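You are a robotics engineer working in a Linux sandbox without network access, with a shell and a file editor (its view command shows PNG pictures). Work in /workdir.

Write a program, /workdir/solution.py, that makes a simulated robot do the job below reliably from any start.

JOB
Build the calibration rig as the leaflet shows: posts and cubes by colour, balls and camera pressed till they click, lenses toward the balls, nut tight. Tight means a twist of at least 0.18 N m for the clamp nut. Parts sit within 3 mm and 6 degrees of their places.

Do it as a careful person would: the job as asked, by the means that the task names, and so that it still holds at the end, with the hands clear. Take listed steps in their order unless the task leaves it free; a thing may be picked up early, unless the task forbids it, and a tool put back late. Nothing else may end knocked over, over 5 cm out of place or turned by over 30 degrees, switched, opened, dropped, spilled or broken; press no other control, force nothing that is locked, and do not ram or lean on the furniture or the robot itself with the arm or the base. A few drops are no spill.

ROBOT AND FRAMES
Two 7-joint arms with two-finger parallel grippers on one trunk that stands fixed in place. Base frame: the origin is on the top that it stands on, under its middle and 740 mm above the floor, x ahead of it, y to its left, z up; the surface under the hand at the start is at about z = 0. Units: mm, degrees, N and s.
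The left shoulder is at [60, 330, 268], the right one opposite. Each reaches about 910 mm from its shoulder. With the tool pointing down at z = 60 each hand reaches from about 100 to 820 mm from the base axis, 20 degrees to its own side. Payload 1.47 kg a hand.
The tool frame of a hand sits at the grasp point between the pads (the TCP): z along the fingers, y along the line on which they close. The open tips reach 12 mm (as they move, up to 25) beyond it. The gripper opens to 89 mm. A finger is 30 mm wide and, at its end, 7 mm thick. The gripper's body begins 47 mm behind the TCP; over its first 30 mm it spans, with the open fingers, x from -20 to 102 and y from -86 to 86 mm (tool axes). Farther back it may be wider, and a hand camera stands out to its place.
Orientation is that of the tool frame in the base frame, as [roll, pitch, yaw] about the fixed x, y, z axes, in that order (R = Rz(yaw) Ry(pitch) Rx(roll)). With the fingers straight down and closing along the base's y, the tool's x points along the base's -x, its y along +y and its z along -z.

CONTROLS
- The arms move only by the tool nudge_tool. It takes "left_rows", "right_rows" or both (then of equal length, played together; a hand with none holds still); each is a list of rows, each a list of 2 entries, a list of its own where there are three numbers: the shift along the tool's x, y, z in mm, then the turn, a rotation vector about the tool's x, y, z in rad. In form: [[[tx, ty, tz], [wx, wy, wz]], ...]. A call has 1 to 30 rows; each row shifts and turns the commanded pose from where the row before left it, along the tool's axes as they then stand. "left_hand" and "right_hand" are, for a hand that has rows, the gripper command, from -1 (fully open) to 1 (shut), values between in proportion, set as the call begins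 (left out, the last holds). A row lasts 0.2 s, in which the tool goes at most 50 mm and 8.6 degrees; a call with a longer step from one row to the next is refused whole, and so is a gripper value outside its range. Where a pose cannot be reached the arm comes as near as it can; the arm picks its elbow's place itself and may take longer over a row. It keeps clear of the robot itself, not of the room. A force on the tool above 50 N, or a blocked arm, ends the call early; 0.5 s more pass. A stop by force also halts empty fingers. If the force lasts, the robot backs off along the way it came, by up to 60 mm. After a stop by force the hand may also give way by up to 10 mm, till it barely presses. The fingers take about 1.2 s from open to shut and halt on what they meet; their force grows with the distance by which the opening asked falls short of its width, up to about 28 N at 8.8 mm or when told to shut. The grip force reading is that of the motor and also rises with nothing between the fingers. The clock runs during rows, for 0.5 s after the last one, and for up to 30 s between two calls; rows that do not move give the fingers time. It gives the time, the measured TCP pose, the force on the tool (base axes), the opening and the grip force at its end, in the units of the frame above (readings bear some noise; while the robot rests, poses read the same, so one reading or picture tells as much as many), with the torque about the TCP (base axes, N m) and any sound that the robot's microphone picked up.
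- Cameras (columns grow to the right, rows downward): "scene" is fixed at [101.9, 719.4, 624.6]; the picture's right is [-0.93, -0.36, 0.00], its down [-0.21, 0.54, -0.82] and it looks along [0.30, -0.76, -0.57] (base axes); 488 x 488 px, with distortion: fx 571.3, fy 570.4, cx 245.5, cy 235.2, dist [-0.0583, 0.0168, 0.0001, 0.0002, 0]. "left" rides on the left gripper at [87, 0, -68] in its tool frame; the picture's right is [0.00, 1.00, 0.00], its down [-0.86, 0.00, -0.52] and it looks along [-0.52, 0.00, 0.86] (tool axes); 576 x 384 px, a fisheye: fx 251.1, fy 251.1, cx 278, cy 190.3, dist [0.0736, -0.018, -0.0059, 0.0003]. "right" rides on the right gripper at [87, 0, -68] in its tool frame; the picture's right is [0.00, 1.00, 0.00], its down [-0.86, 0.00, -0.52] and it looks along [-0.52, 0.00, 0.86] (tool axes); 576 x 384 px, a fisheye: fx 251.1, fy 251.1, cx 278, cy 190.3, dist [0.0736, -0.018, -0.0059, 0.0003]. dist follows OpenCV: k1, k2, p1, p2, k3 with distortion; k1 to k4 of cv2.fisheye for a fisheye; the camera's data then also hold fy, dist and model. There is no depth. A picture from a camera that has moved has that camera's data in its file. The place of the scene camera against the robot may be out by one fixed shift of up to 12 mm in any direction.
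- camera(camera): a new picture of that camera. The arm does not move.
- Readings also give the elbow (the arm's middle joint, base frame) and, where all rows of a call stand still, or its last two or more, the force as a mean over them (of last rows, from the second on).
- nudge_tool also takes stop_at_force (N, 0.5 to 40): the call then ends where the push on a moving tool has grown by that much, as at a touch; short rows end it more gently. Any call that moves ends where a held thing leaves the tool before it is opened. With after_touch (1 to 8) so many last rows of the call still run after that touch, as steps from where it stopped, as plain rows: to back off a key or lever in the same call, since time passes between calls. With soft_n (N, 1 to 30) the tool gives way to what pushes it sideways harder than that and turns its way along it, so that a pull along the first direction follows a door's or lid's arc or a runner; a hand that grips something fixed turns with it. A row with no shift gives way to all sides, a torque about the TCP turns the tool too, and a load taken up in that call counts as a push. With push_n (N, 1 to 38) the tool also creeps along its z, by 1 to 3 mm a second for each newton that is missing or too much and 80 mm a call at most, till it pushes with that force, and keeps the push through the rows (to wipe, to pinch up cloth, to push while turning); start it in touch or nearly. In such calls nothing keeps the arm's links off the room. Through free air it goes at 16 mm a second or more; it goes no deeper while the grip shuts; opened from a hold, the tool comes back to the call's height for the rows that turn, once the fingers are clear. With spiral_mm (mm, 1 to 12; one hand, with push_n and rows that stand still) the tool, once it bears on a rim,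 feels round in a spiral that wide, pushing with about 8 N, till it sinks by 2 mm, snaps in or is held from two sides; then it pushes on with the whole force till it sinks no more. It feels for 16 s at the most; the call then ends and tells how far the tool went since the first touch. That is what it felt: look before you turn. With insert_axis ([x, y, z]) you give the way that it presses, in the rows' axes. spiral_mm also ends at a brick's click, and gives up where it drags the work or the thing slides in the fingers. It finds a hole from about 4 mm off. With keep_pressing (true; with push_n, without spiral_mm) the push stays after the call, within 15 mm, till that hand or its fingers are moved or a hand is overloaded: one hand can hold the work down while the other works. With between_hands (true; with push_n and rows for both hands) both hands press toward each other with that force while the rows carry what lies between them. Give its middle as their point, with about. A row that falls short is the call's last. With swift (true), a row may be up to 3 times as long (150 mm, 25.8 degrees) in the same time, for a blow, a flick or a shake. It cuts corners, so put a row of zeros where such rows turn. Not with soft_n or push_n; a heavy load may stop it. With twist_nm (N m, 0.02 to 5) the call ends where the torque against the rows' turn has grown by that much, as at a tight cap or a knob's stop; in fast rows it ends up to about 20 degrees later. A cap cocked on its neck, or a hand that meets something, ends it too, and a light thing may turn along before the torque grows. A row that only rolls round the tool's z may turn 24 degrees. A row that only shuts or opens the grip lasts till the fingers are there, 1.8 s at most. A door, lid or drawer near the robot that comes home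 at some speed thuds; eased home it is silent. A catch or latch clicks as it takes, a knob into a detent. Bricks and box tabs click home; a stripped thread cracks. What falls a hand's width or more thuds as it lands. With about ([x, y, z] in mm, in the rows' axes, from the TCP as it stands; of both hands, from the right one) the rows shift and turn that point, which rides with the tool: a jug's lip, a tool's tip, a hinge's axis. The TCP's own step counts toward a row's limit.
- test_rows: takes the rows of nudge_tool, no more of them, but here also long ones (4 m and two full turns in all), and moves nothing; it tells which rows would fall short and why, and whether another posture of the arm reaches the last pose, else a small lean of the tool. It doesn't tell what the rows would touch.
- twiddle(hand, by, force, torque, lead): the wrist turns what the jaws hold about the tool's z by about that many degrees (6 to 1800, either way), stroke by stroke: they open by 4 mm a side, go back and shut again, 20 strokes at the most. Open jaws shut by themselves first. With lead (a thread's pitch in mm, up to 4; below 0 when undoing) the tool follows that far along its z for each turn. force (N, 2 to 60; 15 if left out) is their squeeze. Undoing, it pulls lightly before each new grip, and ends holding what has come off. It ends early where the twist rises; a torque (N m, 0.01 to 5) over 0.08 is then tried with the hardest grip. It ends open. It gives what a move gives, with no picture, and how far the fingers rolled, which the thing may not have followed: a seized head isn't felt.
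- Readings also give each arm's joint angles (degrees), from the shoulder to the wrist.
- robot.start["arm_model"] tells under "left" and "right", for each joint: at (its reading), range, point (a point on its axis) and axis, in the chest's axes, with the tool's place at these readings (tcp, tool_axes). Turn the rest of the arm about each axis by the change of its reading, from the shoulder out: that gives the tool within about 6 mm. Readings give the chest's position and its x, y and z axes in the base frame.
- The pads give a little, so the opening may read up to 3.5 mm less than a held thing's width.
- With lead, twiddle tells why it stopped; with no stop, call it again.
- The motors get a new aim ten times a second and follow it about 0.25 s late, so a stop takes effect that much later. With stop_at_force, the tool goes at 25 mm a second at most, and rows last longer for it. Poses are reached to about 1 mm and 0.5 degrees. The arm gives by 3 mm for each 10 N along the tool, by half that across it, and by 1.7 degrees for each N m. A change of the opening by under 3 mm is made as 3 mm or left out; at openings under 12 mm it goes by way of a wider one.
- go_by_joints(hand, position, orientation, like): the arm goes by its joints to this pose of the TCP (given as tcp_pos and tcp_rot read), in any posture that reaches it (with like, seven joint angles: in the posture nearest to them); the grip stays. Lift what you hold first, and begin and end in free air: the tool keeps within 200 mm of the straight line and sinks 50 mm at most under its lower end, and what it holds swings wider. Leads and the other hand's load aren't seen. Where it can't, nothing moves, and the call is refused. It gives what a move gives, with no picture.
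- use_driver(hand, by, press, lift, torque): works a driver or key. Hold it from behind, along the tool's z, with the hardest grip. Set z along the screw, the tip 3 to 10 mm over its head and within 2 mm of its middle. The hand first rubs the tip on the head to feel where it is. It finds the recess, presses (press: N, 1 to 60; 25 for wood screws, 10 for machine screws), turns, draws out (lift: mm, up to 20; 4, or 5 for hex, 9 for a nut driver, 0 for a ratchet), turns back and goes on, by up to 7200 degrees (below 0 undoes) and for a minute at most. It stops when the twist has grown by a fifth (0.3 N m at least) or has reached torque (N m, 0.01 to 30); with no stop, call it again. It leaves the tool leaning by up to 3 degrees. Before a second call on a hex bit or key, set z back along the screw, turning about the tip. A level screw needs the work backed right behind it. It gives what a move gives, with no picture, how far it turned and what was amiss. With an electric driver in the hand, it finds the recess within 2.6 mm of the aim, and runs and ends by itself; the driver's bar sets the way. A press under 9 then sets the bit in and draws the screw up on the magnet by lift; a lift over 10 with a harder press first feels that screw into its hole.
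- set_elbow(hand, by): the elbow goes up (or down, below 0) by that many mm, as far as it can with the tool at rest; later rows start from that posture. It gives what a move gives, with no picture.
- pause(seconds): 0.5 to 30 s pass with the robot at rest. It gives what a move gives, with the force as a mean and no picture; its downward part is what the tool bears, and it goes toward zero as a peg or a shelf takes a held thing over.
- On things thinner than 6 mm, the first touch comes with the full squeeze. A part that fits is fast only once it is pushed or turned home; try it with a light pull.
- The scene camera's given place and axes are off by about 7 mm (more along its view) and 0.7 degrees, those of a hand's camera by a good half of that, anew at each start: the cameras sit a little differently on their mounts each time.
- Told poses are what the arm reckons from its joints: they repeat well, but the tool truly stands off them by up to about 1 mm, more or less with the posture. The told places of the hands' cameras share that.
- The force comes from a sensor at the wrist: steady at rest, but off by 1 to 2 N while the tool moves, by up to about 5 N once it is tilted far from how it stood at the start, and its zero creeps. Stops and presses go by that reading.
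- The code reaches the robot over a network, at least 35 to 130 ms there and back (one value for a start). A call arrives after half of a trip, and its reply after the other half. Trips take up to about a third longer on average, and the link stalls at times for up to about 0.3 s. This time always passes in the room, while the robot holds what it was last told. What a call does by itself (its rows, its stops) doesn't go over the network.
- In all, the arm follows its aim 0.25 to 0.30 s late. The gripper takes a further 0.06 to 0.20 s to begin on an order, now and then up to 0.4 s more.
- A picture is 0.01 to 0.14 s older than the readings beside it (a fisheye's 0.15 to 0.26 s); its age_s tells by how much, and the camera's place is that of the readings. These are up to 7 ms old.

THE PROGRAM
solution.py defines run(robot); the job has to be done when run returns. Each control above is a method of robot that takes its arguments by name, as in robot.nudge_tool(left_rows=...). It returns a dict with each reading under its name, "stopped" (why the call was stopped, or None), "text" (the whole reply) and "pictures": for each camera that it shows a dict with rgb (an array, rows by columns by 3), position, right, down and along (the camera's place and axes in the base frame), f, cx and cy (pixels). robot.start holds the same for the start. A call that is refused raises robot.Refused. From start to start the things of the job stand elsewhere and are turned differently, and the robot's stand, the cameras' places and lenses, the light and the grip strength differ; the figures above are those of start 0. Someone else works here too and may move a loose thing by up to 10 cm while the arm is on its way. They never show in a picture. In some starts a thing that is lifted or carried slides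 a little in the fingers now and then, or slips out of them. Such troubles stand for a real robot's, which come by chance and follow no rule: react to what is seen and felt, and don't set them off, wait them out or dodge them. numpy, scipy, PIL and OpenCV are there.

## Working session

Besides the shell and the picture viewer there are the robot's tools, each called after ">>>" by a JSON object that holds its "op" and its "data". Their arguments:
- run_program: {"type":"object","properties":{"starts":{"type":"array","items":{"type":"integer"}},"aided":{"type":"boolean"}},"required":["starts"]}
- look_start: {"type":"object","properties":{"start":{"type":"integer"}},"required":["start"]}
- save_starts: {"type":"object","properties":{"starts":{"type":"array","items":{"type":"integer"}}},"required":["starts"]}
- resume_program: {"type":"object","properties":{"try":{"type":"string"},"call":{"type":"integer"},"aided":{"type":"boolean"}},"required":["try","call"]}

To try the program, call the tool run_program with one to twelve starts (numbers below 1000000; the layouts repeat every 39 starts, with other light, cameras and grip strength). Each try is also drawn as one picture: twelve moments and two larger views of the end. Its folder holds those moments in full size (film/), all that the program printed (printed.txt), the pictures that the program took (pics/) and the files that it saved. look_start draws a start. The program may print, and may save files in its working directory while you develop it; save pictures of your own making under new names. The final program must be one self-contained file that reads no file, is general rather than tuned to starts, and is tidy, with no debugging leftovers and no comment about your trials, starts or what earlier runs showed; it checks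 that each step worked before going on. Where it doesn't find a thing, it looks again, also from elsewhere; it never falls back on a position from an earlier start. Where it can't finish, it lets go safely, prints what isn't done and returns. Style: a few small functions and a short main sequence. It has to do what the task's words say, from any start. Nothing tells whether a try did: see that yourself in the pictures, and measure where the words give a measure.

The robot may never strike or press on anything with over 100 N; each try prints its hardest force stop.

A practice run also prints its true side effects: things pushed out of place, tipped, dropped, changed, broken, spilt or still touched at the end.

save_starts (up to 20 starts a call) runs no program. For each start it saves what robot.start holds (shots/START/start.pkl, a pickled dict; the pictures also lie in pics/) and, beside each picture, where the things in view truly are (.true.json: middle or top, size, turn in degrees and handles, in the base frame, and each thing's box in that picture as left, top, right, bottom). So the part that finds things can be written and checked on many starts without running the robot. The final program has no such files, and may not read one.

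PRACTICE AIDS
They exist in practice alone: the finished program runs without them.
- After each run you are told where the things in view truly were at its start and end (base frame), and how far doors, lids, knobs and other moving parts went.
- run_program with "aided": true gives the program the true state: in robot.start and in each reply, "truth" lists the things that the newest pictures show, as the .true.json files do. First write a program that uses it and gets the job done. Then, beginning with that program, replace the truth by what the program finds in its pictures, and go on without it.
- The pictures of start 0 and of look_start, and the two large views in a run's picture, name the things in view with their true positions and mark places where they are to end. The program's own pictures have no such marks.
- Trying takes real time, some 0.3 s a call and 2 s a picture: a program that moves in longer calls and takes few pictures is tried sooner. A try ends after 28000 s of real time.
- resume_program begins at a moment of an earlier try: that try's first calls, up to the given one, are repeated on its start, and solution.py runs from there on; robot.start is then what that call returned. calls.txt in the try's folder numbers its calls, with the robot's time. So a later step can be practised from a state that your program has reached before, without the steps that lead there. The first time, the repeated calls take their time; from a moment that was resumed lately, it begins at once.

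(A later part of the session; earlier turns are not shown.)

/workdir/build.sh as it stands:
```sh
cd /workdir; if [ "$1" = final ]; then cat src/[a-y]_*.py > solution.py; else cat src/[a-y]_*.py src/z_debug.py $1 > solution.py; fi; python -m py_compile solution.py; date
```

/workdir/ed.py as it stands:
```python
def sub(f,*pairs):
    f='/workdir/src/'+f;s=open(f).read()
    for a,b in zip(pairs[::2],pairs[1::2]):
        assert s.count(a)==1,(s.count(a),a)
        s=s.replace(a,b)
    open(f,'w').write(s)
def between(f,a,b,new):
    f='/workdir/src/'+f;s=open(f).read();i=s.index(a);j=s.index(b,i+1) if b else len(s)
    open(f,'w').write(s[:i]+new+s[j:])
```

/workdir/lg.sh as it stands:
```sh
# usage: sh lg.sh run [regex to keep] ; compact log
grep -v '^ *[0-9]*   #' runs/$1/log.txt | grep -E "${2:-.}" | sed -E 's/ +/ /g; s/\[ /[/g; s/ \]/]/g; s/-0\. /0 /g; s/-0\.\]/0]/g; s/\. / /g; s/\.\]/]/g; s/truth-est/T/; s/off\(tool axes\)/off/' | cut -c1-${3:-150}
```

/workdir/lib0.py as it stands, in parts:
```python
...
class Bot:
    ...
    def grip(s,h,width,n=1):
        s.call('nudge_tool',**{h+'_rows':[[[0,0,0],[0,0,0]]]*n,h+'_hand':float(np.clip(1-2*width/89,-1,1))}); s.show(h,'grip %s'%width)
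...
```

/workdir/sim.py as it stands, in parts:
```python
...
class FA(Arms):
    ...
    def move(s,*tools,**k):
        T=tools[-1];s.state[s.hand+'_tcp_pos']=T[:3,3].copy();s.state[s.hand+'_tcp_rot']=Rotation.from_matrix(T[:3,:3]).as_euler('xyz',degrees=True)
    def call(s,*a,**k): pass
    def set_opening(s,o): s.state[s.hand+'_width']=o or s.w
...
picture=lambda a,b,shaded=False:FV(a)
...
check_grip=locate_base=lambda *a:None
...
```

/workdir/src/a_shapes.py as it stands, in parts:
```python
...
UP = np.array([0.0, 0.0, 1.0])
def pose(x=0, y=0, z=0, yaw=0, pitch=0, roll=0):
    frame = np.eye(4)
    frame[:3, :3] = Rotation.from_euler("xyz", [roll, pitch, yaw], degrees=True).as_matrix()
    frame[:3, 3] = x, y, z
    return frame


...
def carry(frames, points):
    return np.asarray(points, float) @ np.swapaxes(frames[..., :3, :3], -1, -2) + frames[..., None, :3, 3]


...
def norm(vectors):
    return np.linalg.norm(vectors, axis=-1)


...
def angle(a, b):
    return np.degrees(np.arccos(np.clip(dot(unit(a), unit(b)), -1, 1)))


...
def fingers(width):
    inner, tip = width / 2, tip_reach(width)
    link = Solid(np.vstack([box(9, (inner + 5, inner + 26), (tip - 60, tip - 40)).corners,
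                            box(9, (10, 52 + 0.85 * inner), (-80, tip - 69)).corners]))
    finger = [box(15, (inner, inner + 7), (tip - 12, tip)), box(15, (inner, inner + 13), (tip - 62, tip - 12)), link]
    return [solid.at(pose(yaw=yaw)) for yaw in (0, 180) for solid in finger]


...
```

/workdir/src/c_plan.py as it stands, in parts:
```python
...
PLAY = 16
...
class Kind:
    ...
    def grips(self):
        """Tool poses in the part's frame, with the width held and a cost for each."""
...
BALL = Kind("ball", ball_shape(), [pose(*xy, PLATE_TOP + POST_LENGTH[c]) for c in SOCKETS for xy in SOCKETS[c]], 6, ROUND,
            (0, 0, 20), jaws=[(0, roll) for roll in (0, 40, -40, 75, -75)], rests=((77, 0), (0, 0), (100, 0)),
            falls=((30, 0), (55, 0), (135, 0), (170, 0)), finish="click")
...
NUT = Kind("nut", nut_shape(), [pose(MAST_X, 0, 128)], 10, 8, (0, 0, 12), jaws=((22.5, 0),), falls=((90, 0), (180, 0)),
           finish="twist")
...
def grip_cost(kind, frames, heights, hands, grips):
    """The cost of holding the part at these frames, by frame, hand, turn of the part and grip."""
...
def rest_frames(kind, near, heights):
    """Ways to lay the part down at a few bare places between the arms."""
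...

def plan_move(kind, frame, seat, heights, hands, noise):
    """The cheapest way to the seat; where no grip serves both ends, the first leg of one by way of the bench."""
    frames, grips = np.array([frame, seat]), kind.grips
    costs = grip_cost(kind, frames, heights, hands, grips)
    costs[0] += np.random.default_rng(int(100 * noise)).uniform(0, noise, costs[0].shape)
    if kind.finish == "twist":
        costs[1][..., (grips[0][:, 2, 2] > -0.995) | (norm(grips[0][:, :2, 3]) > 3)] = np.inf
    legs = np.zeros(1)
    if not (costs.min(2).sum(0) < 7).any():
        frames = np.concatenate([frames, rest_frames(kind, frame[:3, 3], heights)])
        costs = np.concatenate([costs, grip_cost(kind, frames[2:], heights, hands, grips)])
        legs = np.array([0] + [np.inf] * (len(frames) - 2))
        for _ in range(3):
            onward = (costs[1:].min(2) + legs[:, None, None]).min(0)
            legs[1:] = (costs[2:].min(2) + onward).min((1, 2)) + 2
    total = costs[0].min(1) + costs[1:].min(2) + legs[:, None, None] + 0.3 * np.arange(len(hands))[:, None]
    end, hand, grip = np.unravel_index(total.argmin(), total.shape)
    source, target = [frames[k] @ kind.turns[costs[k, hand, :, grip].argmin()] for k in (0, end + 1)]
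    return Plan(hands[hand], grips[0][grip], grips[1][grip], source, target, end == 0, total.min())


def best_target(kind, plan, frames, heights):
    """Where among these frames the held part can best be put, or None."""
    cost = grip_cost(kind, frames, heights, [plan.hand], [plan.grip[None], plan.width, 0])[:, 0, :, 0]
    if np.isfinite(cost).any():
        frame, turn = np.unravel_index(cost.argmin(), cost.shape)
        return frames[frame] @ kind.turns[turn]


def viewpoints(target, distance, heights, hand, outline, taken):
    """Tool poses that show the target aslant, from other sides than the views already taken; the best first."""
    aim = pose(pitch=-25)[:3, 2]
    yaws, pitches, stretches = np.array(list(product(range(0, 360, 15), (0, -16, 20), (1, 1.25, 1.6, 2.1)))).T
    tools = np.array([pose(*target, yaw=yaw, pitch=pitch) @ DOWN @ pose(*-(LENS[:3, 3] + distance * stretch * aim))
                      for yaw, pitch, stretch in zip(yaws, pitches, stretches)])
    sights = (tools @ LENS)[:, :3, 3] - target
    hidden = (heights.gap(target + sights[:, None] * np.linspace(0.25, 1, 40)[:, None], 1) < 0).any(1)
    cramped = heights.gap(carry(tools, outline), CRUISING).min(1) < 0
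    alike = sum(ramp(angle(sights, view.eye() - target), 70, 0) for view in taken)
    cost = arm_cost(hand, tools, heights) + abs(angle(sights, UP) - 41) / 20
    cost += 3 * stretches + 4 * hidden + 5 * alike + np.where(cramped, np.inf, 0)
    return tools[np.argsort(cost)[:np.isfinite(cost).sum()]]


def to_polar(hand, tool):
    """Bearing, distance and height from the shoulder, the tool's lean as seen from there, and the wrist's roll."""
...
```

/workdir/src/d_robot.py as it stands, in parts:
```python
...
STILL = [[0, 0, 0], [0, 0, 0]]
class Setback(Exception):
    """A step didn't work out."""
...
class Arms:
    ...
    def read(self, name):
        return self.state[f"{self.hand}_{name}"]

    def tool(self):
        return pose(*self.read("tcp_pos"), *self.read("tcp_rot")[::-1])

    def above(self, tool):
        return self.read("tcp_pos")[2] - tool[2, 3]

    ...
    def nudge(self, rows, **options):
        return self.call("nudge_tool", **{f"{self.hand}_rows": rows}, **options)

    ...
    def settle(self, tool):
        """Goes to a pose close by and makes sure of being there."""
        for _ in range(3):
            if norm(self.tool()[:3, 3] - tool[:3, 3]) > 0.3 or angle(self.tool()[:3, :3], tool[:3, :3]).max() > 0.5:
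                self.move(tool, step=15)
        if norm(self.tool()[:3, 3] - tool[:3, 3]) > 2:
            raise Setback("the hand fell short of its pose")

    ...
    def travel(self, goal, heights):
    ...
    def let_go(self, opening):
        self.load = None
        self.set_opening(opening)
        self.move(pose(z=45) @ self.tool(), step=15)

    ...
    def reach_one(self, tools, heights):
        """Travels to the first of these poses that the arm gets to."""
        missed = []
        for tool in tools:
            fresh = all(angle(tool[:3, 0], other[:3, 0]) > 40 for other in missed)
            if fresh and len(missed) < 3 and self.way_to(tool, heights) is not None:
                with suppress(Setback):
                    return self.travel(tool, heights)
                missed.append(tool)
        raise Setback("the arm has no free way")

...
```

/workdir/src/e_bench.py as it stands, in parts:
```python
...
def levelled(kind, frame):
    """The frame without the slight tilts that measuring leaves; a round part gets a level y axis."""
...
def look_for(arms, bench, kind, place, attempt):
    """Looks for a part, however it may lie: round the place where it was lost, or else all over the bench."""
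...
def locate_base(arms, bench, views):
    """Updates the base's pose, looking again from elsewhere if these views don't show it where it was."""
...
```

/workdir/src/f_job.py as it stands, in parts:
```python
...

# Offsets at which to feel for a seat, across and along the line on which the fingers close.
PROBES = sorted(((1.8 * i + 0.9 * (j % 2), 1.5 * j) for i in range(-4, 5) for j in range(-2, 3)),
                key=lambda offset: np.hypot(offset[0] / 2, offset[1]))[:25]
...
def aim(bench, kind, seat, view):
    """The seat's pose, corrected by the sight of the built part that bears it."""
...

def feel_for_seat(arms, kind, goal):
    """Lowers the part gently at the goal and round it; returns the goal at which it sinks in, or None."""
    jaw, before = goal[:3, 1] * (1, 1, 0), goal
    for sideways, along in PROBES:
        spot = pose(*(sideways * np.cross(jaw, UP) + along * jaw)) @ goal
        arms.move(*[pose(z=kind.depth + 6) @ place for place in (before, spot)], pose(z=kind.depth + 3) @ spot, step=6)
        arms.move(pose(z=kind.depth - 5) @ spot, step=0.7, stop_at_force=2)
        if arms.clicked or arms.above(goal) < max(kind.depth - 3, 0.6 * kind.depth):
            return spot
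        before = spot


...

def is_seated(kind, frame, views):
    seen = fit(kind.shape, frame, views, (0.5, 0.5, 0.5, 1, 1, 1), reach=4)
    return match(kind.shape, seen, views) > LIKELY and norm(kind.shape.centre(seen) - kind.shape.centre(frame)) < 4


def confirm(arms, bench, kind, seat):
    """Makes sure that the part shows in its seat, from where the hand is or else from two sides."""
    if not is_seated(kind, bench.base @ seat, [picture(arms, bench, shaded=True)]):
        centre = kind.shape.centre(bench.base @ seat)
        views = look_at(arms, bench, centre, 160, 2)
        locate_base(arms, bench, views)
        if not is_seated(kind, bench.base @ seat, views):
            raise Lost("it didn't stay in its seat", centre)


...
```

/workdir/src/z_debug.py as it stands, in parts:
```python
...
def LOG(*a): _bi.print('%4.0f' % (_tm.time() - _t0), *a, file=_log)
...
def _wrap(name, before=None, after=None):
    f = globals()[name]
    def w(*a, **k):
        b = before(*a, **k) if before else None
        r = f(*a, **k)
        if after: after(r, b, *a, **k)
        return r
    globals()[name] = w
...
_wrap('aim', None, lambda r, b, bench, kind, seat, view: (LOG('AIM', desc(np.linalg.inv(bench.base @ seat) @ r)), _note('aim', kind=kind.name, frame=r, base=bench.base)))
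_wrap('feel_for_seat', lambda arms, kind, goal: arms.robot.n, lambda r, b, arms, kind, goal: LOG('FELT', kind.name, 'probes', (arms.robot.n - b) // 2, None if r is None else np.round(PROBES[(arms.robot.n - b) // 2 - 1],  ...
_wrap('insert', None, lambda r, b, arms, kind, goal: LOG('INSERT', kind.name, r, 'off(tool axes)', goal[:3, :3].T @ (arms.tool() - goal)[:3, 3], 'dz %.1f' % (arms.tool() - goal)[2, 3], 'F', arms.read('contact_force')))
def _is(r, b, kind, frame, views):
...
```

```bash
cd /workdir; for r in runs/015*; do echo $r; awk '/first touch/{ p=p " | " substr($0,index($0,"hand): ")+7,22) substr($0,index($0,"first touch")+12,50)} /INSERT/{ if ($3!="ball") {if (p) print $3,$4,$5 p; else n++}; p=""} END{print n " direct"}' $r/log.txt | sed -E 's/ +/ /g' | cut -c1-170 | (head -16; tail -1); done
```

```text
runs/015_start0
orange cube False | #109 press<insert<del [3.6, 0.2, -0.1] | #110 press<insert<del [-3.0, -1.3, 0.1]
orange cube False | #142 press<insert<del [0.5, -2.7, 0.0] | #143 press<insert<del [-0.6, -1.1, 0.1]
orange cube False | #151 press<insert<del [0.0, -3.0, 0.1] | #152 press<insert<del [-0.3, -1.3, -0.1]
orange cube False | #161 press<insert<del [1.0, -2.7, 0.1] | #162 press<insert<del [-0.4, -1.8, 0.0]
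orange cube False | #171 press<insert<del [0.9, -2.8, 0.1] | #172 press<insert<del [0.6, -1.6, -0.1]
yellow post True | it sank and bears agai [0.0, -0.8, -8.6] | #577 press<insert<del [0.2, -0.3, -2.5]
red post True | it sank and bears agai [-2.9, -0.1, -14.8]
nut False off(tool | #1809 press<insert<de [2.0, 0.7, -0.3] / stops so far: 1, the hardest a
9 direct
runs/015_start18
orange cube False | #184 press<insert<del [-0.4, -3.5, 0.0] | #185 press<insert<del [-1.7, -0.4, 0.1]
orange cube False | #194 press<insert<del [0.2, -3.2, 0.0] | #195 press<insert<del [-1.2, -1.4, 0.1]
orange cube False | #204 press<insert<del [3.4, 0.4, 0.0] | #205 press<insert<del [-1.3, -1.8, 0.1]
orange cube False | #214 press<insert<del [3.8, 0.3, 0.0] | #215 press<insert<del [-0.7, -1.7, 0.0]
green cube False | #686 press<insert<del [3.4, 0.3, 0.0] | #687 press<insert<del [-2.1, 2.0, -0.1]
green cube False | #696 press<insert<del [0.7, -3.6, -0.1] | #697 press<insert<del [0.0, -1.1, 0.0]
green cube False | #706 press<insert<del [1.3, -3.6, -0.1] | #707 press<insert<del [-1.7, 2.0, 0.0]
green cube False | #716 press<insert<del [3.4, -0.3, 0.0] | #717 press<insert<del [-1.1, 1.2, -0.1]
green cube False | #797 press<insert<del [3.0, -0.2, 0.0] | #798 press<insert<del [-1.1, 1.9, 0.0]
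green cube False | #807 press<insert<del [0.2, -3.2, -0.2] | #808 press<insert<del [-1.3, 2.0, -0.1]
green cube False | #817 press<insert<del [3.8, -1.0, 0.0] | #818 press<insert<del [-0.2, -1.8, -0.1]
green cube False | #827 press<insert<del [3.5, 0.2, 0.0] | #828 press<insert<del [-0.7, -1.9, -0.1]
green cube True | #861 press<insert<del [-1.7, -1.0, -1.4]
blue post True | it sank and bears agai [3.7, -3.7, -14.3]
yellow post True | it sank and bears agai [-1.1, -2.1, 0.1]
red post True | #1010 press<insert<de [-0.2, -0.6, 0.0]
runs/015_start3
blue post True | it sank and bears agai [1.9, -2.2, -14.2]
34 direct
```

```bash
cd /workdir; python - <<'E'
from ed import *
between('c_plan.py','def best_target','def viewpoints','''def ranked(tools, cost):
    return tools[np.argsort(cost)[:np.isfinite(cost).sum()]]


def placings(kind, plan, frames, heights):
    """Tool poses that put the held part at one of these frames, the best first."""
    cost = grip_cost(kind, frames, heights, [plan.hand], [plan.grip[None], plan.width, 0])
    return ranked((frames[:, None] @ kind.turns @ plan.grip).reshape(-1, 4, 4), cost.ravel())


''')
sub('c_plan.py','''    return tools[np.argsort(cost)[:np.isfinite(cost).sum()]]


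def to_polar''','''    return ranked(tools, cost)


def to_polar''','''(grips[0][:, 2, 2] > -0.995) | (norm(grips[0][:, :2, 3]) > 3)]''','~coaxial(grips[0])]',
'''def plan_move(''','''def coaxial(grips):
    return (angle(grips[..., :3, 2], -UP) < 4) & (norm(grips[..., :2, 3]) < 2.5)


def plan_move(''')
sub('d_robot.py','''the arm gets to."""''','''the arm gets to, and returns it."""''','''                    return self.travel(tool, heights)
                missed''','''                    self.travel(tool, heights)
                    return tool
                missed''','''            fresh = all(angle(tool[:3, 0], other[:3, 0]) > 40 for other in missed)''','''            fresh = all(angle(tool[:3, 0], other[:3, 0]) + norm((tool - other)[:3, 3]) / 3 > 40 for other in missed)''')
sub('f_job.py','at which to feel for a seat','at which a ball feels for its pin')
between('f_job.py','def feel_for_seat','def is_seated','''def feel_for_pin(arms, goal):
    """Lowers a ball gently at the goal and round it; returns the goal at which it sinks in, or None."""
    jaw, before = goal[:3, 1] * (1, 1, 0), goal
    for sideways, along in PROBES:
        spot = pose(*(sideways * np.cross(jaw, UP) + along * jaw)) @ goal
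        arms.move(pose(z=12) @ before, pose(z=12) @ spot, pose(z=9) @ spot, step=6)
        arms.move(pose(z=1) @ spot, step=0.7, stop_at_force=2)
        if arms.clicked or arms.above(goal) < 3.6:
            return spot
        before = spot


def sink_in(arms, kind, goal):
    """Lowers the part, feeling round if it meets a rim; returns the goal at which it sinks in, or None."""
    home = dict(click=2.5, twist=7.5).get(kind.finish, 3.5)
    arms.move(pose(z=-3) @ goal, step=2.5, stop_at_force=4)
    for _ in range(2):
        if arms.above(goal) > home and not arms.clicked:
            arms.nudge([STILL] * 2, push_n=10, spiral_mm=5, insert_axis=(-arms.tool()[2, :3]).tolist())
    if arms.above(goal) <= home or arms.clicked:
        return pose(z=-arms.above(goal)) @ arms.tool()


def press(arms, goal):
    """Pushes toward the goal and beyond in small steps, up to a click or a firm force."""
    for _ in range(25):
        if arms.clicked or arms.read("contact_force")[2] > 40 or arms.above(goal) < -3.5:
            break
        arms.move(pose(z=arms.above(goal) - 2.4) @ goal, step=1.3)


def press_on_top(arms, kind, frame):
    """Presses a part that has been let go with the tips of the shut fingers."""
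    arms.set_opening(0)
    tips = carry(arms.tool(), fingers(0)[0].corners * (1, 0, 1))
    lowest = tips[tips[:, 2] < tips[:, 2].min() + 1].mean(0)
    goal = pose(*frame[:3, 3] + kind.shape.corners[:, 2].max() * UP - lowest) @ arms.tool()
    arms.move(pose(z=12) @ goal)
    arms.move(pose(z=-2) @ goal, step=1.5, stop_at_force=3)
    press(arms, goal)
    arms.move(pose(z=35) @ goal, step=15)


def screw_home(arms, goal):
    """Turns the nut down till it is tight; where it binds early, turns it back a little first."""
    arms.load = None
    for _ in range(10):
        stopped = arms.call("twiddle", hand=arms.hand, by=1800, lead=1, torque=0.25, force=15)
        if stopped and "torque" in stopped and arms.above(goal) < 3:
            return
        if stopped:
            arms.call("twiddle", hand=arms.hand, by=-180, force=15)
    raise Setback("the nut didn't come tight")


def insert(arms, kind, goal):
    """Puts the part into its seat by feel; True if it went in."""
    arms.clicked = False
    arms.settle(pose(z=kind.depth + 6) @ goal)
    spot = feel_for_pin(arms, goal) if kind is BALL else sink_in(arms, kind, goal)
    if spot is not None and kind.finish:
        dict(click=press, twist=screw_home)[kind.finish](arms, spot)
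    return spot is not None


def deliver(arms, bench, kind, plan, seat):
    """Carries the held part to its seat and puts it in; False if it is still in the hand."""
    lift = pose(z=kind.depth + 14)
    for look in range(3):
        heights = bench.heights()
        hover = arms.reach_one(lift @ placings(kind, plan, (bench.base @ seat)[None], heights), heights)
        turned = np.linalg.inv(lift @ bench.base) @ hover @ np.linalg.inv(plan.grip)
        view = picture(arms, bench, shaded=True)
        check_grip(arms, kind, plan, view)
        if kind is NUT and not coaxial(plan.grip):
            break
        if look == 0:
            locate_base(arms, bench, [view])
        goal = aim(bench, kind, turned, view) @ plan.grip
        if norm((arms.tool() - lift @ goal)[:3, 3]) < 6 and angle(arms.tool()[:3, 2], goal[:3, 2]) < 4:
            if insert(arms, kind, goal):
                return True
            arms.move(lift @ arms.tool(), step=6)
            break
    return False


def lay_down(arms, bench, kind, plan):
    """Sets the held part down as planned or on a bare place, or else where it was."""
    heights = bench.heights()
    choices = [plan.target[None]] * (not plan.seated) + [rest_frames(kind, arms.tool()[:3, 3], heights), plan.source[None]]
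    with suppress(Setback):
        arms.reach_one(pose(z=30) @ np.concatenate([placings(kind, plan, frames, heights) for frames in choices]), heights)
    drop = carry(arms.tool() @ np.linalg.inv(plan.grip), kind.shape.corners)[:, 2].min()
    arms.move(pose(z=-drop - 2) @ arms.tool(), step=2.5, stop_at_force=3)
    bench.loose[kind].insert(0, levelled(kind, arms.tool() @ np.linalg.inv(plan.grip)))
    arms.let_go(plan.width + PLAY)


''')
sub('f_job.py','''            confirm(arms, bench, kind, seat)
            return True''','''            if kind.finish == "click" and not arms.clicked:
                press_on_top(arms, kind, bench.base @ seat)
            confirm(arms, bench, kind, seat)
            return True''')
s=open('src/z_debug.py').read()
i=s.index("_wrap('feel_for_seat'");j=s.index('\n',i)
s=s[:i]+"""_wrap('feel_for_pin', lambda arms, goal: arms.robot.n, lambda r, b, arms, goal: LOG('FELT probes', (arms.robot.n - b) // 2, None if r is None else np.round(PROBES[(arms.robot.n - b) // 2 - 1], 1), 'h %.1f' % arms.above(goal)))
_wrap('sink_in', lambda arms, kind, goal: arms.robot.n, lambda r, b, arms, kind, goal: arms.robot.n - b > 1 and LOG('FELT spirals', arms.robot.n - b - 1, 'h %.1f' % arms.above(goal)))
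_wrap('press_on_top', None, lambda r, b, arms, *a: LOG('PRINT pressed on top', arms.clicked))"""+s[j:]
s=s.replace("'F', arms.read('contact_force')))","'F', arms.read('contact_force'), 'click' * arms.clicked))")
open('src/z_debug.py','w').write(s)
s=open('sim.py').read()
s=s.replace("G={}\n","G={}\ndef look_for(*a): raise Setback('look_for')\n",1);open('sim.py','w').write(s)
E
export OMP_NUM_THREADS=1; python sim.py 22 & python sim.py 35 12; wait
```

```text
35 24s !orange cube: the arm has no free way; ball[ 139 -191]r via11
22 36s ball[  41 -197]r via10; ball[  18 -253]r via16; !ball: the arm has no free way; ball[  18 -253]r via16; strain7r[ 155 -127  195]; ball[295  60]r 7
12 28s ball[  91 -104]r via9; !ball: the arm has no free way; ball[  91 -104]r via9; ball[160  75]r 7
```

```bash
cd /workdir; sh build.sh; cat > sm.sh <<'E'
# usage: sh sm.sh NNN ; one-line-per-event summary of the unusual events of a batch
for d in runs/$1_*; do r=${d#runs/}; echo "== $r $(tail -1 $d/log.txt | awk '{print $1}')s"; sh lg.sh $r 'INSTALL|PRINT|FELT|INSERT.*False|SEATED.*False|VIA' 200 | awk '
/INSTALL/{cur=$3 ($4 ~ /^[0-9]/ ? $4 : substr($4,1,1) $5); shown=0; next}
/FELT probes 1 /{next}
{ if(!shown){printf "%s%s:", (any++?"\n":""), cur; shown=1}
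  if($2=="FELT") printf " %s%s",$3,$4; else if($2=="PLAN") printf " via"; else if($2=="INSERT") printf " MISS"; else if($2=="SEATED") printf " unseen"; else {$1="";$2=""; sub(/^[^:]*: /,""); printf " [%s]",substr($0,1,70)} }
END{print ""}' | tr '\n' ';' | fold -w 4000; echo; done
E
```

```text
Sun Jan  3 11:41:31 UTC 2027
```

>>> {"op": "run_program", "data": {"starts": [3,4,8,0,17,22,35,29], "aided": true}}

```text
start 3: the program ran to its end; ended at 1516 s after 807 calls; force stops 0; side effects: none; picture: runs/019_start3/film.png
truly, at the start (base frame, mm): rig base middle [455.0, -55.0, 17.0], turned -89.0 degrees; red post middle [392.0, -342.0, 29.0], turned -90.0 degrees; yellow post middle [392.0, -238.0, 39.0], turned -90.0 degrees; blue post middle [448.0, -290.0, 49.0], turned -90.0 degrees; red post middle [392.0, -290.0, 29.0], turned -90.0 degrees; blue post middle [448.0, -342.0, 49.0], turned -90.0 degrees; yellow post middle [448.0, -238.0, 39.0], turned -90.0 degrees; green tag cube middle [246.0, 176.0, 17.0], turned -88.0 degrees; orange tag cube middle [327.0, 286.0, 17.0], turned 168.0 degrees; camera mast middle [460.0, 170.0, 66.0], turned -90.0 degrees; camera bracket middle [172.0, 30.0, 9.0], turned 125.0 degrees; marker ball middle [150.0, -260.0, 11.0], turned -127.0 degrees; marker ball middle [272.0, -290.0, 19.0], turned -90.0 degrees; marker ball middle [180.0, -321.0, 11.0], turned -14.0 degrees; marker ball middle [328.0, -238.0, 19.0], turned -90.0 degrees; marker ball middle [353.0, -324.0, 13.0], turned 85.0 degrees
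truly, at the end (base frame, mm): rig base middle [455.0, -55.0, 17.0], turned -89.0 degrees; red post middle [496.0, -168.0, 38.0], turned -48.0 degrees; yellow post middle [512.0, -29.0, 48.0], turned -91.0 degrees; blue post middle [416.0, -169.0, 58.0], turned -135.0 degrees; red post middle [396.0, -31.0, 38.0], turned 47.0 degrees; blue post middle [513.0, -100.0, 58.0], turned 44.0 degrees; yellow post middle [397.0, -101.0, 48.0], turned -8.0 degrees; green tag cube middle [397.0, 34.0, 29.0], turned 91.0 degrees; orange tag cube middle [509.0, 35.0, 29.0], turned 91.0 degrees; camera mast middle [453.0, 51.0, 75.0], turned -89.0 degrees; camera bracket middle [453.0, 29.0, 123.0], turned -89.0 degrees; marker ball middle [396.0, -31.0, 73.0], turned 105.0 degrees; marker ball middle [513.0, -100.0, 113.0], turned -78.0 degrees; marker ball middle [416.0, -169.0, 113.0], turned 166.0 degrees; marker ball middle [512.0, -29.0, 93.0], turned 44.0 degrees; marker ball middle [397.0, -101.0, 93.0], turned 60.0 degrees
Done: the rig is built.

start 4: the program ran to its end; ended at 1835 s after 920 calls; force stops 0; side effects: none; picture: runs/019_start4/film.png
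truly, at the start (base frame, mm): rig base middle [291.0, 72.0, 17.0], turned -180.0 degrees; red post middle [292.0, -242.0, 29.0], turned -90.0 degrees; yellow post middle [292.0, -138.0, 39.0], turned -90.0 degrees; blue post middle [348.0, -190.0, 49.0], turned -90.0 degrees; red post middle [292.0, -190.0, 29.0], turned -90.0 degrees; blue post middle [348.0, -242.0, 49.0], turned -90.0 degrees; yellow post middle [348.0, -138.0, 39.0], turned -90.0 degrees; green tag cube middle [133.0, 233.0, 17.0], turned -111.0 degrees; orange tag cube middle [195.0, 302.0, 17.0], turned -107.0 degrees; camera mast middle [360.0, 270.0, 66.0], turned -90.0 degrees; camera bracket middle [297.0, 380.0, 9.0], turned 160.0 degrees; marker ball middle [74.0, -57.0, 11.0], turned -90.0 degrees; marker ball middle [103.0, -225.0, 11.0], turned -67.0 degrees; marker ball middle [47.0, -143.0, 11.0], turned -95.0 degrees; marker ball middle [228.0, -138.0, 19.0], turned -90.0 degrees; marker ball middle [254.0, -185.0, 12.0], turned 89.0 degrees
truly, at the end (base frame, mm): rig base middle [291.0, 72.0, 17.0], turned -180.0 degrees; red post middle [316.0, 129.0, 38.0], turned -78.0 degrees; yellow post middle [316.0, 14.0, 48.0], turned -61.0 degrees; blue post middle [178.0, 111.0, 58.0], turned 61.0 degrees; red post middle [179.0, 31.0, 38.0], turned 40.0 degrees; blue post middle [247.0, 13.0, 58.0], turned -40.0 degrees; yellow post middle [247.0, 129.0, 48.0], turned -98.0 degrees; green tag cube middle [381.0, 128.0, 29.0], turned 1.0 degrees; orange tag cube middle [382.0, 16.0, 29.0], turned 91.0 degrees; camera mast middle [398.0, 72.0, 75.0], turned -180.0 degrees; camera bracket middle [375.0, 72.0, 123.0], turned -180.0 degrees; marker ball middle [247.0, 129.0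, 93.0], turned -30.0 degrees; marker ball middle [178.0, 111.0, 113.0], turned -170.0 degrees; marker ball middle [247.0, 13.0, 113.0], turned -165.0 degrees; marker ball middle [179.0, 31.0, 73.0], turned -20.0 degrees; marker ball middle [316.0, 14.0, 93.0], turned -179.0 degrees
Done: the rig is built.

start 8: the program ran to its end; ended at 1616 s after 880 calls; force stops 0; side effects: none; picture: runs/019_start8/film.png
truly, at the start (base frame, mm): rig base middle [358.0, 227.0, 17.0], turned -97.0 degrees; red post middle [342.0, -92.0, 29.0], turned -90.0 degrees; yellow post middle [342.0, 12.0, 39.0], turned -90.0 degrees; blue post middle [398.0, -40.0, 49.0], turned -90.0 degrees; red post middle [342.0, -40.0, 29.0], turned -90.0 degrees; blue post middle [398.0, -92.0, 49.0], turned -90.0 degrees; yellow post middle [398.0, 12.0, 39.0], turned -90.0 degrees; green tag cube middle [189.0, 356.0, 17.0], turned -42.0 degrees; orange tag cube middle [120.0, 582.0, 17.0], turned -28.0 degrees; camera mast middle [410.0, 420.0, 66.0], turned -90.0 degrees; camera bracket middle [340.0, 556.0, 9.0], turned -124.0 degrees; marker ball middle [132.0, 190.0, 11.0], turned -102.0 degrees; marker ball middle [4.0, 97.0, 11.0], turned -67.0 degrees; marker ball middle [118.0, -153.0, 11.0], turned 107.0 degrees; marker ball middle [223.0, 154.0, 11.0], turned -139.0 degrees; marker ball middle [278.0, -40.0, 19.0], turned -90.0 degrees
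truly, at the end (base frame, mm): rig base middle [358.0, 227.0, 17.0], turned -97.0 degrees; red post middle [304.0, 260.0, 38.0], turned -66.0 degrees; yellow post middle [419.0, 245.0, 48.0], turned -53.0 degrees; blue post middle [304.0, 120.0, 58.0], turned -70.0 degrees; red post middle [384.0, 110.0, 38.0], turned -54.0 degrees; blue post middle [410.0, 175.0, 58.0], turned -178.0 degrees; yellow post middle [295.0, 190.0, 48.0], turned 174.0 degrees; green tag cube middle [314.0, 323.0, 29.0], turned 173.0 degrees; orange tag cube middle [425.0, 309.0, 29.0], turned 173.0 degrees; camera mast middle [371.0, 333.0, 75.0], turned -97.0 degrees; camera bracket middle [368.0, 311.0, 123.0], turned -97.0 degrees; marker ball middle [410.0, 175.0, 113.0], turned 112.0 degrees; marker ball middle [304.0, 120.0, 113.0], turned 113.0 degrees; marker ball middle [295.0, 190.0, 93.0], turned -155.0 degrees; marker ball middle [419.0, 245.0, 93.0], turned -171.0 degrees; marker ball middle [304.0, 260.0, 73.0], turned -104.0 degrees
Done: the rig is built.

start 0: the program ran to its end; ended at 915 s after 477 calls; force stops 0; side effects: none; picture: runs/019_start0/film.png
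truly, at the start (base frame, mm): rig base middle [300.0, -13.0, 17.0], turned -16.0 degrees; red post middle [392.0, -342.0, 29.0], turned -90.0 degrees; yellow post middle [392.0, -238.0, 39.0], turned -90.0 degrees; blue post middle [448.0, -290.0, 49.0], turned -90.0 degrees; red post middle [392.0, -290.0, 29.0], turned -90.0 degrees; blue post middle [448.0, -342.0, 49.0], turned -90.0 degrees; yellow post middle [448.0, -238.0, 39.0], turned -90.0 degrees; green tag cube middle [274.0, 199.0, 17.0], turned -115.0 degrees; orange tag cube middle [396.0, 254.0, 17.0], turned -39.0 degrees; camera mast middle [460.0, 170.0, 66.0], turned -90.0 degrees; camera bracket middle [127.0, 208.0, 9.0], turned -114.0 degrees; marker ball middle [186.0, -163.0, 11.0], turned 66.0 degrees; marker ball middle [177.0, -215.0, 11.0], turned 77.0 degrees; marker ball middle [216.0, -321.0, 11.0], turned 2.0 degrees; marker ball middle [362.0, -236.0, 11.0], turned -21.0 degrees; marker ball middle [328.0, -290.0, 19.0], turned -90.0 degrees
truly, at the end (base frame, mm): rig base middle [300.0, -13.0, 17.0], turned -16.0 degrees; red post middle [392.0, -342.0, 29.0], turned -90.0 degrees; yellow post middle [293.0, 50.0, 48.0], turned -58.0 degrees; blue post middle [359.0, 30.0, 58.0], turned 62.0 degrees; red post middle [392.0, -290.0, 29.0], turned -90.0 degrees; blue post middle [397.0, -83.0, 58.0], turned -6.0 degrees; yellow post middle [384.0, -198.0, 15.0], turned -11.0 degrees; green tag cube middle [198.0, -42.0, 29.0], turned 164.0 degrees; orange tag cube middle [230.0, 66.0, 29.0], turned 74.0 degrees; camera mast middle [197.0, 18.0, 75.0], turned -16.0 degrees; camera bracket middle [127.0, 208.0, 9.0], turned -114.0 degrees; marker ball middle [186.0, -163.0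, 11.0], turned 66.0 degrees; marker ball middle [177.0, -215.0, 11.0], turned 77.0 degrees; marker ball middle [216.0, -321.0, 11.0], turned 2.0 degrees; marker ball middle [362.0, -236.0, 11.0], turned -21.0 degrees; marker ball middle [328.0, -290.0, 19.0], turned -90.0 degrees
Not done (the yellow post didn't go in): yellow post, red post, ball, bracket, nut, camera

start 17: the program ran to its end; ended at 77 s after 42 calls; force stops 2, the hardest at 57 N; side effects: none; picture: runs/019_start17/film.png
truly, at the start (base frame, mm): rig base middle [398.0, -66.0, 17.0], turned -68.0 degrees; red post middle [590.0, -318.0, 29.0], turned -45.0 degrees; yellow post middle [516.0, -245.0, 39.0], turned -45.0 degrees; blue post middle [593.0, -242.0, 49.0], turned -45.0 degrees; red post middle [553.0, -281.0, 29.0], turned -45.0 degrees; blue post middle [629.0, -279.0, 49.0], turned -45.0 degrees; yellow post middle [556.0, -205.0, 39.0], turned -45.0 degrees; green tag cube middle [168.0, -151.0, 17.0], turned 26.0 degrees; orange tag cube middle [41.0, -121.0, 17.0], turned -65.0 degrees; camera mast middle [276.0, 92.0, 66.0], turned -45.0 degrees; camera bracket middle [123.0, 35.0, 9.0], turned -124.0 degrees; marker ball middle [270.0, -341.0, 11.0], turned -153.0 degrees; marker ball middle [468.0, -366.0, 19.0], turned -45.0 degrees; marker ball middle [393.0, -492.0, 11.0], turned 78.0 degrees; marker ball middle [471.0, -290.0, 19.0], turned -45.0 degrees; marker ball middle [508.0, -327.0, 19.0], turned -45.0 degrees
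truly, at the end (base frame, mm): rig base middle [398.0, -66.0, 17.0], turned -68.0 degrees; red post middle [590.0, -318.0, 29.0], turned -45.0 degrees; yellow post middle [516.0, -245.0, 39.0], turned -45.0 degrees; blue post middle [593.0, -242.0, 49.0], turned -45.0 degrees; red post middle [553.0, -281.0, 29.0], turned -45.0 degrees; blue post middle [629.0, -279.0, 49.0], turned -45.0 degrees; yellow post middle [556.0, -205.0, 39.0], turned -45.0 degrees; green tag cube middle [168.0, -151.0, 17.0], turned 26.0 degrees; orange tag cube middle [41.0, -121.0, 17.0], turned -65.0 degrees; camera mast middle [276.0, 92.0, 66.0], turned -45.0 degrees; camera bracket middle [123.0, 35.0, 9.0], turned -124.0 degrees; marker ball middle [270.0, -341.0, 11.0], turned -153.0 degrees; marker ball middle [468.0, -366.0, 19.0], turned -45.0 degrees; marker ball middle [393.0, -492.0, 11.0], turned 78.0 degrees; marker ball middle [471.0, -290.0, 19.0], turned -45.0 degrees; marker ball middle [508.0, -327.0, 19.0], turned -45.0 degrees
Not done (the arm has no free way): mast, orange cube, green cube, blue post, yellow post, red post, ball, bracket, nut, camera

start 22: the program ran to its end; ended at 1233 s after 738 calls; force stops 0; side effects: none; picture: runs/019_start22/film.png
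truly, at the start (base frame, mm): rig base middle [271.0, -123.0, 17.0], turned -4.0 degrees; red post middle [342.0, -392.0, 29.0], turned -90.0 degrees; yellow post middle [342.0, -288.0, 39.0], turned -90.0 degrees; blue post middle [398.0, -340.0, 49.0], turned -90.0 degrees; red post middle [342.0, -340.0, 29.0], turned -90.0 degrees; blue post middle [398.0, -392.0, 49.0], turned -90.0 degrees; yellow post middle [398.0, -288.0, 39.0], turned -90.0 degrees; green tag cube middle [330.0, 5.0, 17.0], turned -96.0 degrees; orange tag cube middle [129.0, 184.0, 17.0], turned -28.0 degrees; camera mast middle [410.0, 120.0, 66.0], turned -90.0 degrees; camera bracket middle [387.0, 200.0, 9.0], turned 133.0 degrees; marker ball middle [37.0, -198.0, 11.0], turned 92.0 degrees; marker ball middle [222.0, -340.0, 19.0], turned -90.0 degrees; marker ball middle [14.0, -254.0, 11.0], turned 77.0 degrees; marker ball middle [278.0, -288.0, 19.0], turned -90.0 degrees; marker ball middle [278.0, -340.0, 19.0], turned -90.0 degrees
truly, at the end (base frame, mm): rig base middle [271.0, -123.0, 17.0], turned -4.0 degrees; red post middle [387.0, -91.0, 38.0], turned 9.0 degrees; yellow post middle [312.0, -184.0, 48.0], turned -66.0 degrees; blue post middle [381.0, -171.0, 58.0], turned -83.0 degrees; red post middle [243.0, -179.0, 38.0], turned -110.0 degrees; blue post middle [320.0, -68.0, 58.0], turned -35.0 degrees; yellow post middle [251.0, -63.0, 48.0], turned -45.0 degrees; green tag cube middle [178.0, -172.0, 29.0], turned -95.0 degrees; orange tag cube middle [186.0, -60.0, 29.0], turned -4.0 degrees; camera mast middle [164.0, -115.0, 75.0], turned 176.0 degrees; camera bracket middle [387.0, 200.0, 9.0], turned 133.0 degrees; marker ball middle [312.0,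 -184.0, 93.0], turned 4.0 degrees; marker ball middle [222.0, -340.0, 19.0], turned -90.0 degrees; marker ball middle [14.0, -254.0, 11.0], turned 77.0 degrees; marker ball middle [387.0, -91.0, 73.0], turned -125.0 degrees; marker ball middle [251.0, -63.0, 93.0], turned -105.0 degrees
Not done (the ball didn't go in): ball, bracket, nut, camera

start 35: the program ran to its end; ended at 850 s after 439 calls; force stops 0; side effects: none; picture: runs/019_start35/film.png
truly, at the start (base frame, mm): rig base middle [237.0, -62.0, 17.0], turned -1.0 degrees; red post middle [342.0, -392.0, 29.0], turned -90.0 degrees; yellow post middle [342.0, -288.0, 39.0], turned -90.0 degrees; blue post middle [398.0, -340.0, 49.0], turned -90.0 degrees; red post middle [342.0, -340.0, 29.0], turned -90.0 degrees; blue post middle [398.0, -392.0, 49.0], turned -90.0 degrees; yellow post middle [398.0, -288.0, 39.0], turned -90.0 degrees; green tag cube middle [276.0, 145.0, 17.0], turned -114.0 degrees; orange tag cube middle [79.0, 204.0, 17.0], turned -167.0 degrees; camera mast middle [410.0, 120.0, 66.0], turned -90.0 degrees; camera bracket middle [487.0, 244.0, 9.0], turned 10.0 degrees; marker ball middle [144.0, -192.0, 11.0], turned -80.0 degrees; marker ball middle [222.0, -340.0, 19.0], turned -90.0 degrees; marker ball middle [216.0, -456.0, 11.0], turned 79.0 degrees; marker ball middle [278.0, -288.0, 19.0], turned -90.0 degrees; marker ball middle [278.0, -340.0, 19.0], turned -90.0 degrees
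truly, at the end (base frame, mm): rig base middle [237.0, -62.0, 17.0], turned -1.0 degrees; red post middle [342.0, -392.0, 29.0], turned -90.0 degrees; yellow post middle [382.0, -263.0, 18.0], turned -162.0 degrees; blue post middle [282.0, -4.0, 58.0], turned -138.0 degrees; red post middle [342.0, -340.0, 29.0], turned -90.0 degrees; blue post middle [349.0, -103.0, 58.0], turned -130.0 degrees; yellow post middle [398.0, -288.0, 39.0], turned -90.0 degrees; green tag cube middle [147.0, -117.0, 29.0], turned 0.0 degrees; orange tag cube middle [147.0, -6.0, 29.0], turned -90.0 degrees; camera mast middle [129.0, -61.0, 75.0], turned -91.0 degrees; camera bracket middle [487.0, 244.0, 9.0], turned 10.0 degrees; marker ball middle [144.0, -192.0, 11.0], turned -80.0 degrees; marker ball middle [222.0, -340.0, 19.0], turned -90.0 degrees; marker ball middle [216.0, -456.0, 11.0], turned 79.0 degrees; marker ball middle [278.0, -288.0, 19.0], turned -90.0 degrees; marker ball middle [278.0, -340.0, 19.0], turned -90.0 degrees
Not done (the yellow post didn't go in): yellow post, red post, ball, bracket, nut, camera

start 29: the program ran to its end; ended at 7 s after 4 calls; force stops 0; side effects: none; picture: runs/019_start29/film.png
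truly, at the start (base frame, mm): rig base middle [346.0, 103.0, 17.0], turned 23.0 degrees; red post middle [392.0, -192.0, 29.0], turned -90.0 degrees; yellow post middle [392.0, -88.0, 39.0], turned -90.0 degrees; blue post middle [448.0, -140.0, 49.0], turned -90.0 degrees; red post middle [392.0, -140.0, 29.0], turned -90.0 degrees; blue post middle [448.0, -192.0, 49.0], turned -90.0 degrees; yellow post middle [448.0, -88.0, 39.0], turned -90.0 degrees; green tag cube middle [167.0, 307.0, 17.0], turned -170.0 degrees; orange tag cube middle [284.0, 303.0, 17.0], turned 164.0 degrees; camera mast middle [460.0, 320.0, 66.0], turned -90.0 degrees; camera bracket middle [512.0, 434.0, 9.0], turned 136.0 degrees; marker ball middle [239.0, -85.0, 12.0], turned -136.0 degrees; marker ball middle [92.0, 7.0, 11.0], turned 74.0 degrees; marker ball middle [222.0, -287.0, 11.0], turned -148.0 degrees; marker ball middle [328.0, -88.0, 19.0], turned -90.0 degrees; marker ball middle [328.0, -140.0, 19.0], turned -90.0 degrees
truly, at the end (base frame, mm): rig base middle [346.0, 103.0, 17.0], turned 23.0 degrees; red post middle [392.0, -192.0, 29.0], turned -90.0 degrees; yellow post middle [392.0, -88.0, 39.0], turned -90.0 degrees; blue post middle [448.0, -140.0, 49.0], turned -90.0 degrees; red post middle [392.0, -140.0, 29.0], turned -90.0 degrees; blue post middle [448.0, -192.0, 49.0], turned -90.0 degrees; yellow post middle [448.0, -88.0, 39.0], turned -90.0 degrees; green tag cube middle [167.0, 307.0, 17.0], turned -170.0 degrees; orange tag cube middle [284.0, 303.0, 17.0], turned 164.0 degrees; camera mast middle [460.0, 320.0, 66.0], turned -90.0 degrees; camera bracket middle [512.0, 434.0, 9.0], turned 136.0 degrees; marker ball middle [239.0,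 -85.0, 12.0], turned -136.0 degrees; marker ball middle [92.0, 7.0, 11.0], turned 74.0 degrees; marker ball middle [222.0, -287.0, 11.0], turned -148.0 degrees; marker ball middle [328.0, -88.0, 19.0], turned -90.0 degrees; marker ball middle [328.0, -140.0, 19.0], turned -90.0 degrees
Not done (the arm has no free way): mast, orange cube, green cube, blue post, yellow post, red post, ball, bracket, nut, camera
```

```bash
cd /workdir; sh sm.sh 019
```

```text
== 019_start0 673s
mast0: spirals1;bluep1: spirals1;yellowp1: [it slipped out of the fingers] [no grip reaches it] [no grip reaches it] [no grip reaches it] [no grip reaches it] [no grip reaches it] [no grip reaches it] [no grip reaches it] [no grip reaches it] [no grip reaches it] [no grip reaches it] [no grip reaches it] [yellow post, red post, ball, bracket, nut, camera];
== 019_start17 50s
: [mast, orange cube, green cube, blue post, yellow post, red post, ball,];
== 019_start22 1033s
bluep1: spirals1;yellowp0: spirals1;redp0: spirals1;redp1: spirals1;ball3: via;ball4: via [the arm didn't get there: out of reach] via [the arm didn't get there: out of reach] via [the arm didn't get there: out of reach] via [the arm didn't get there: out of reach] via [the arm didn't get there: out of reach] via [the arm didn't get there: out of reach] via [the arm didn't get there: out of reach] via [the arm has no free way] via [the arm didn't get there: out of reach] via [the arm has no free way] via [the arm didn't get there: out of reach] via [the arm didn't get there: out of reach] [ball, bracket, nut, camera];
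== 019_start29 6s
: [mast, orange cube, green cube, blue post, yellow post, red post, ball,];
== 019_start3 1335s
mast0: spirals1;bluep0: spirals1;yellowp1: spirals1;redp1: spirals1;ball1: via;ball3: probes2;ball5: via;bracket0: spirals1;camera0: [the rig is built.];
== 019_start35 618s
mast0: spirals1;orangec0: [the arm has no free way];yellowp0: [it slipped out of the fingers] [no grip reaches it] [no grip reaches it] [no grip reaches it] [no grip reaches it] [no grip reaches it] [no grip reaches it] [no grip reaches it] [no grip reaches it] [no grip reaches it] [no grip reaches it] [no grip reaches it] [yellow post, red post, ball, bracket, nut, camera];
== 019_start4 1692s
orangec0: spirals2 MISS spirals1;yellowp0: spirals1;redp1: spirals1;ball1: via;ball3: via;ball4: probes2;ball5: via probes2;camera0: [the rig is built.];
== 019_start8 1370s
mast0: spirals1;yellowp0: spirals1;redp0: spirals1;redp1: spirals1;ball2: [the arm has no free way] via;ball4: via;ball5: via;nut0: [it has moved] [it isn't where it was seen];camera0: [the rig is built.];
```

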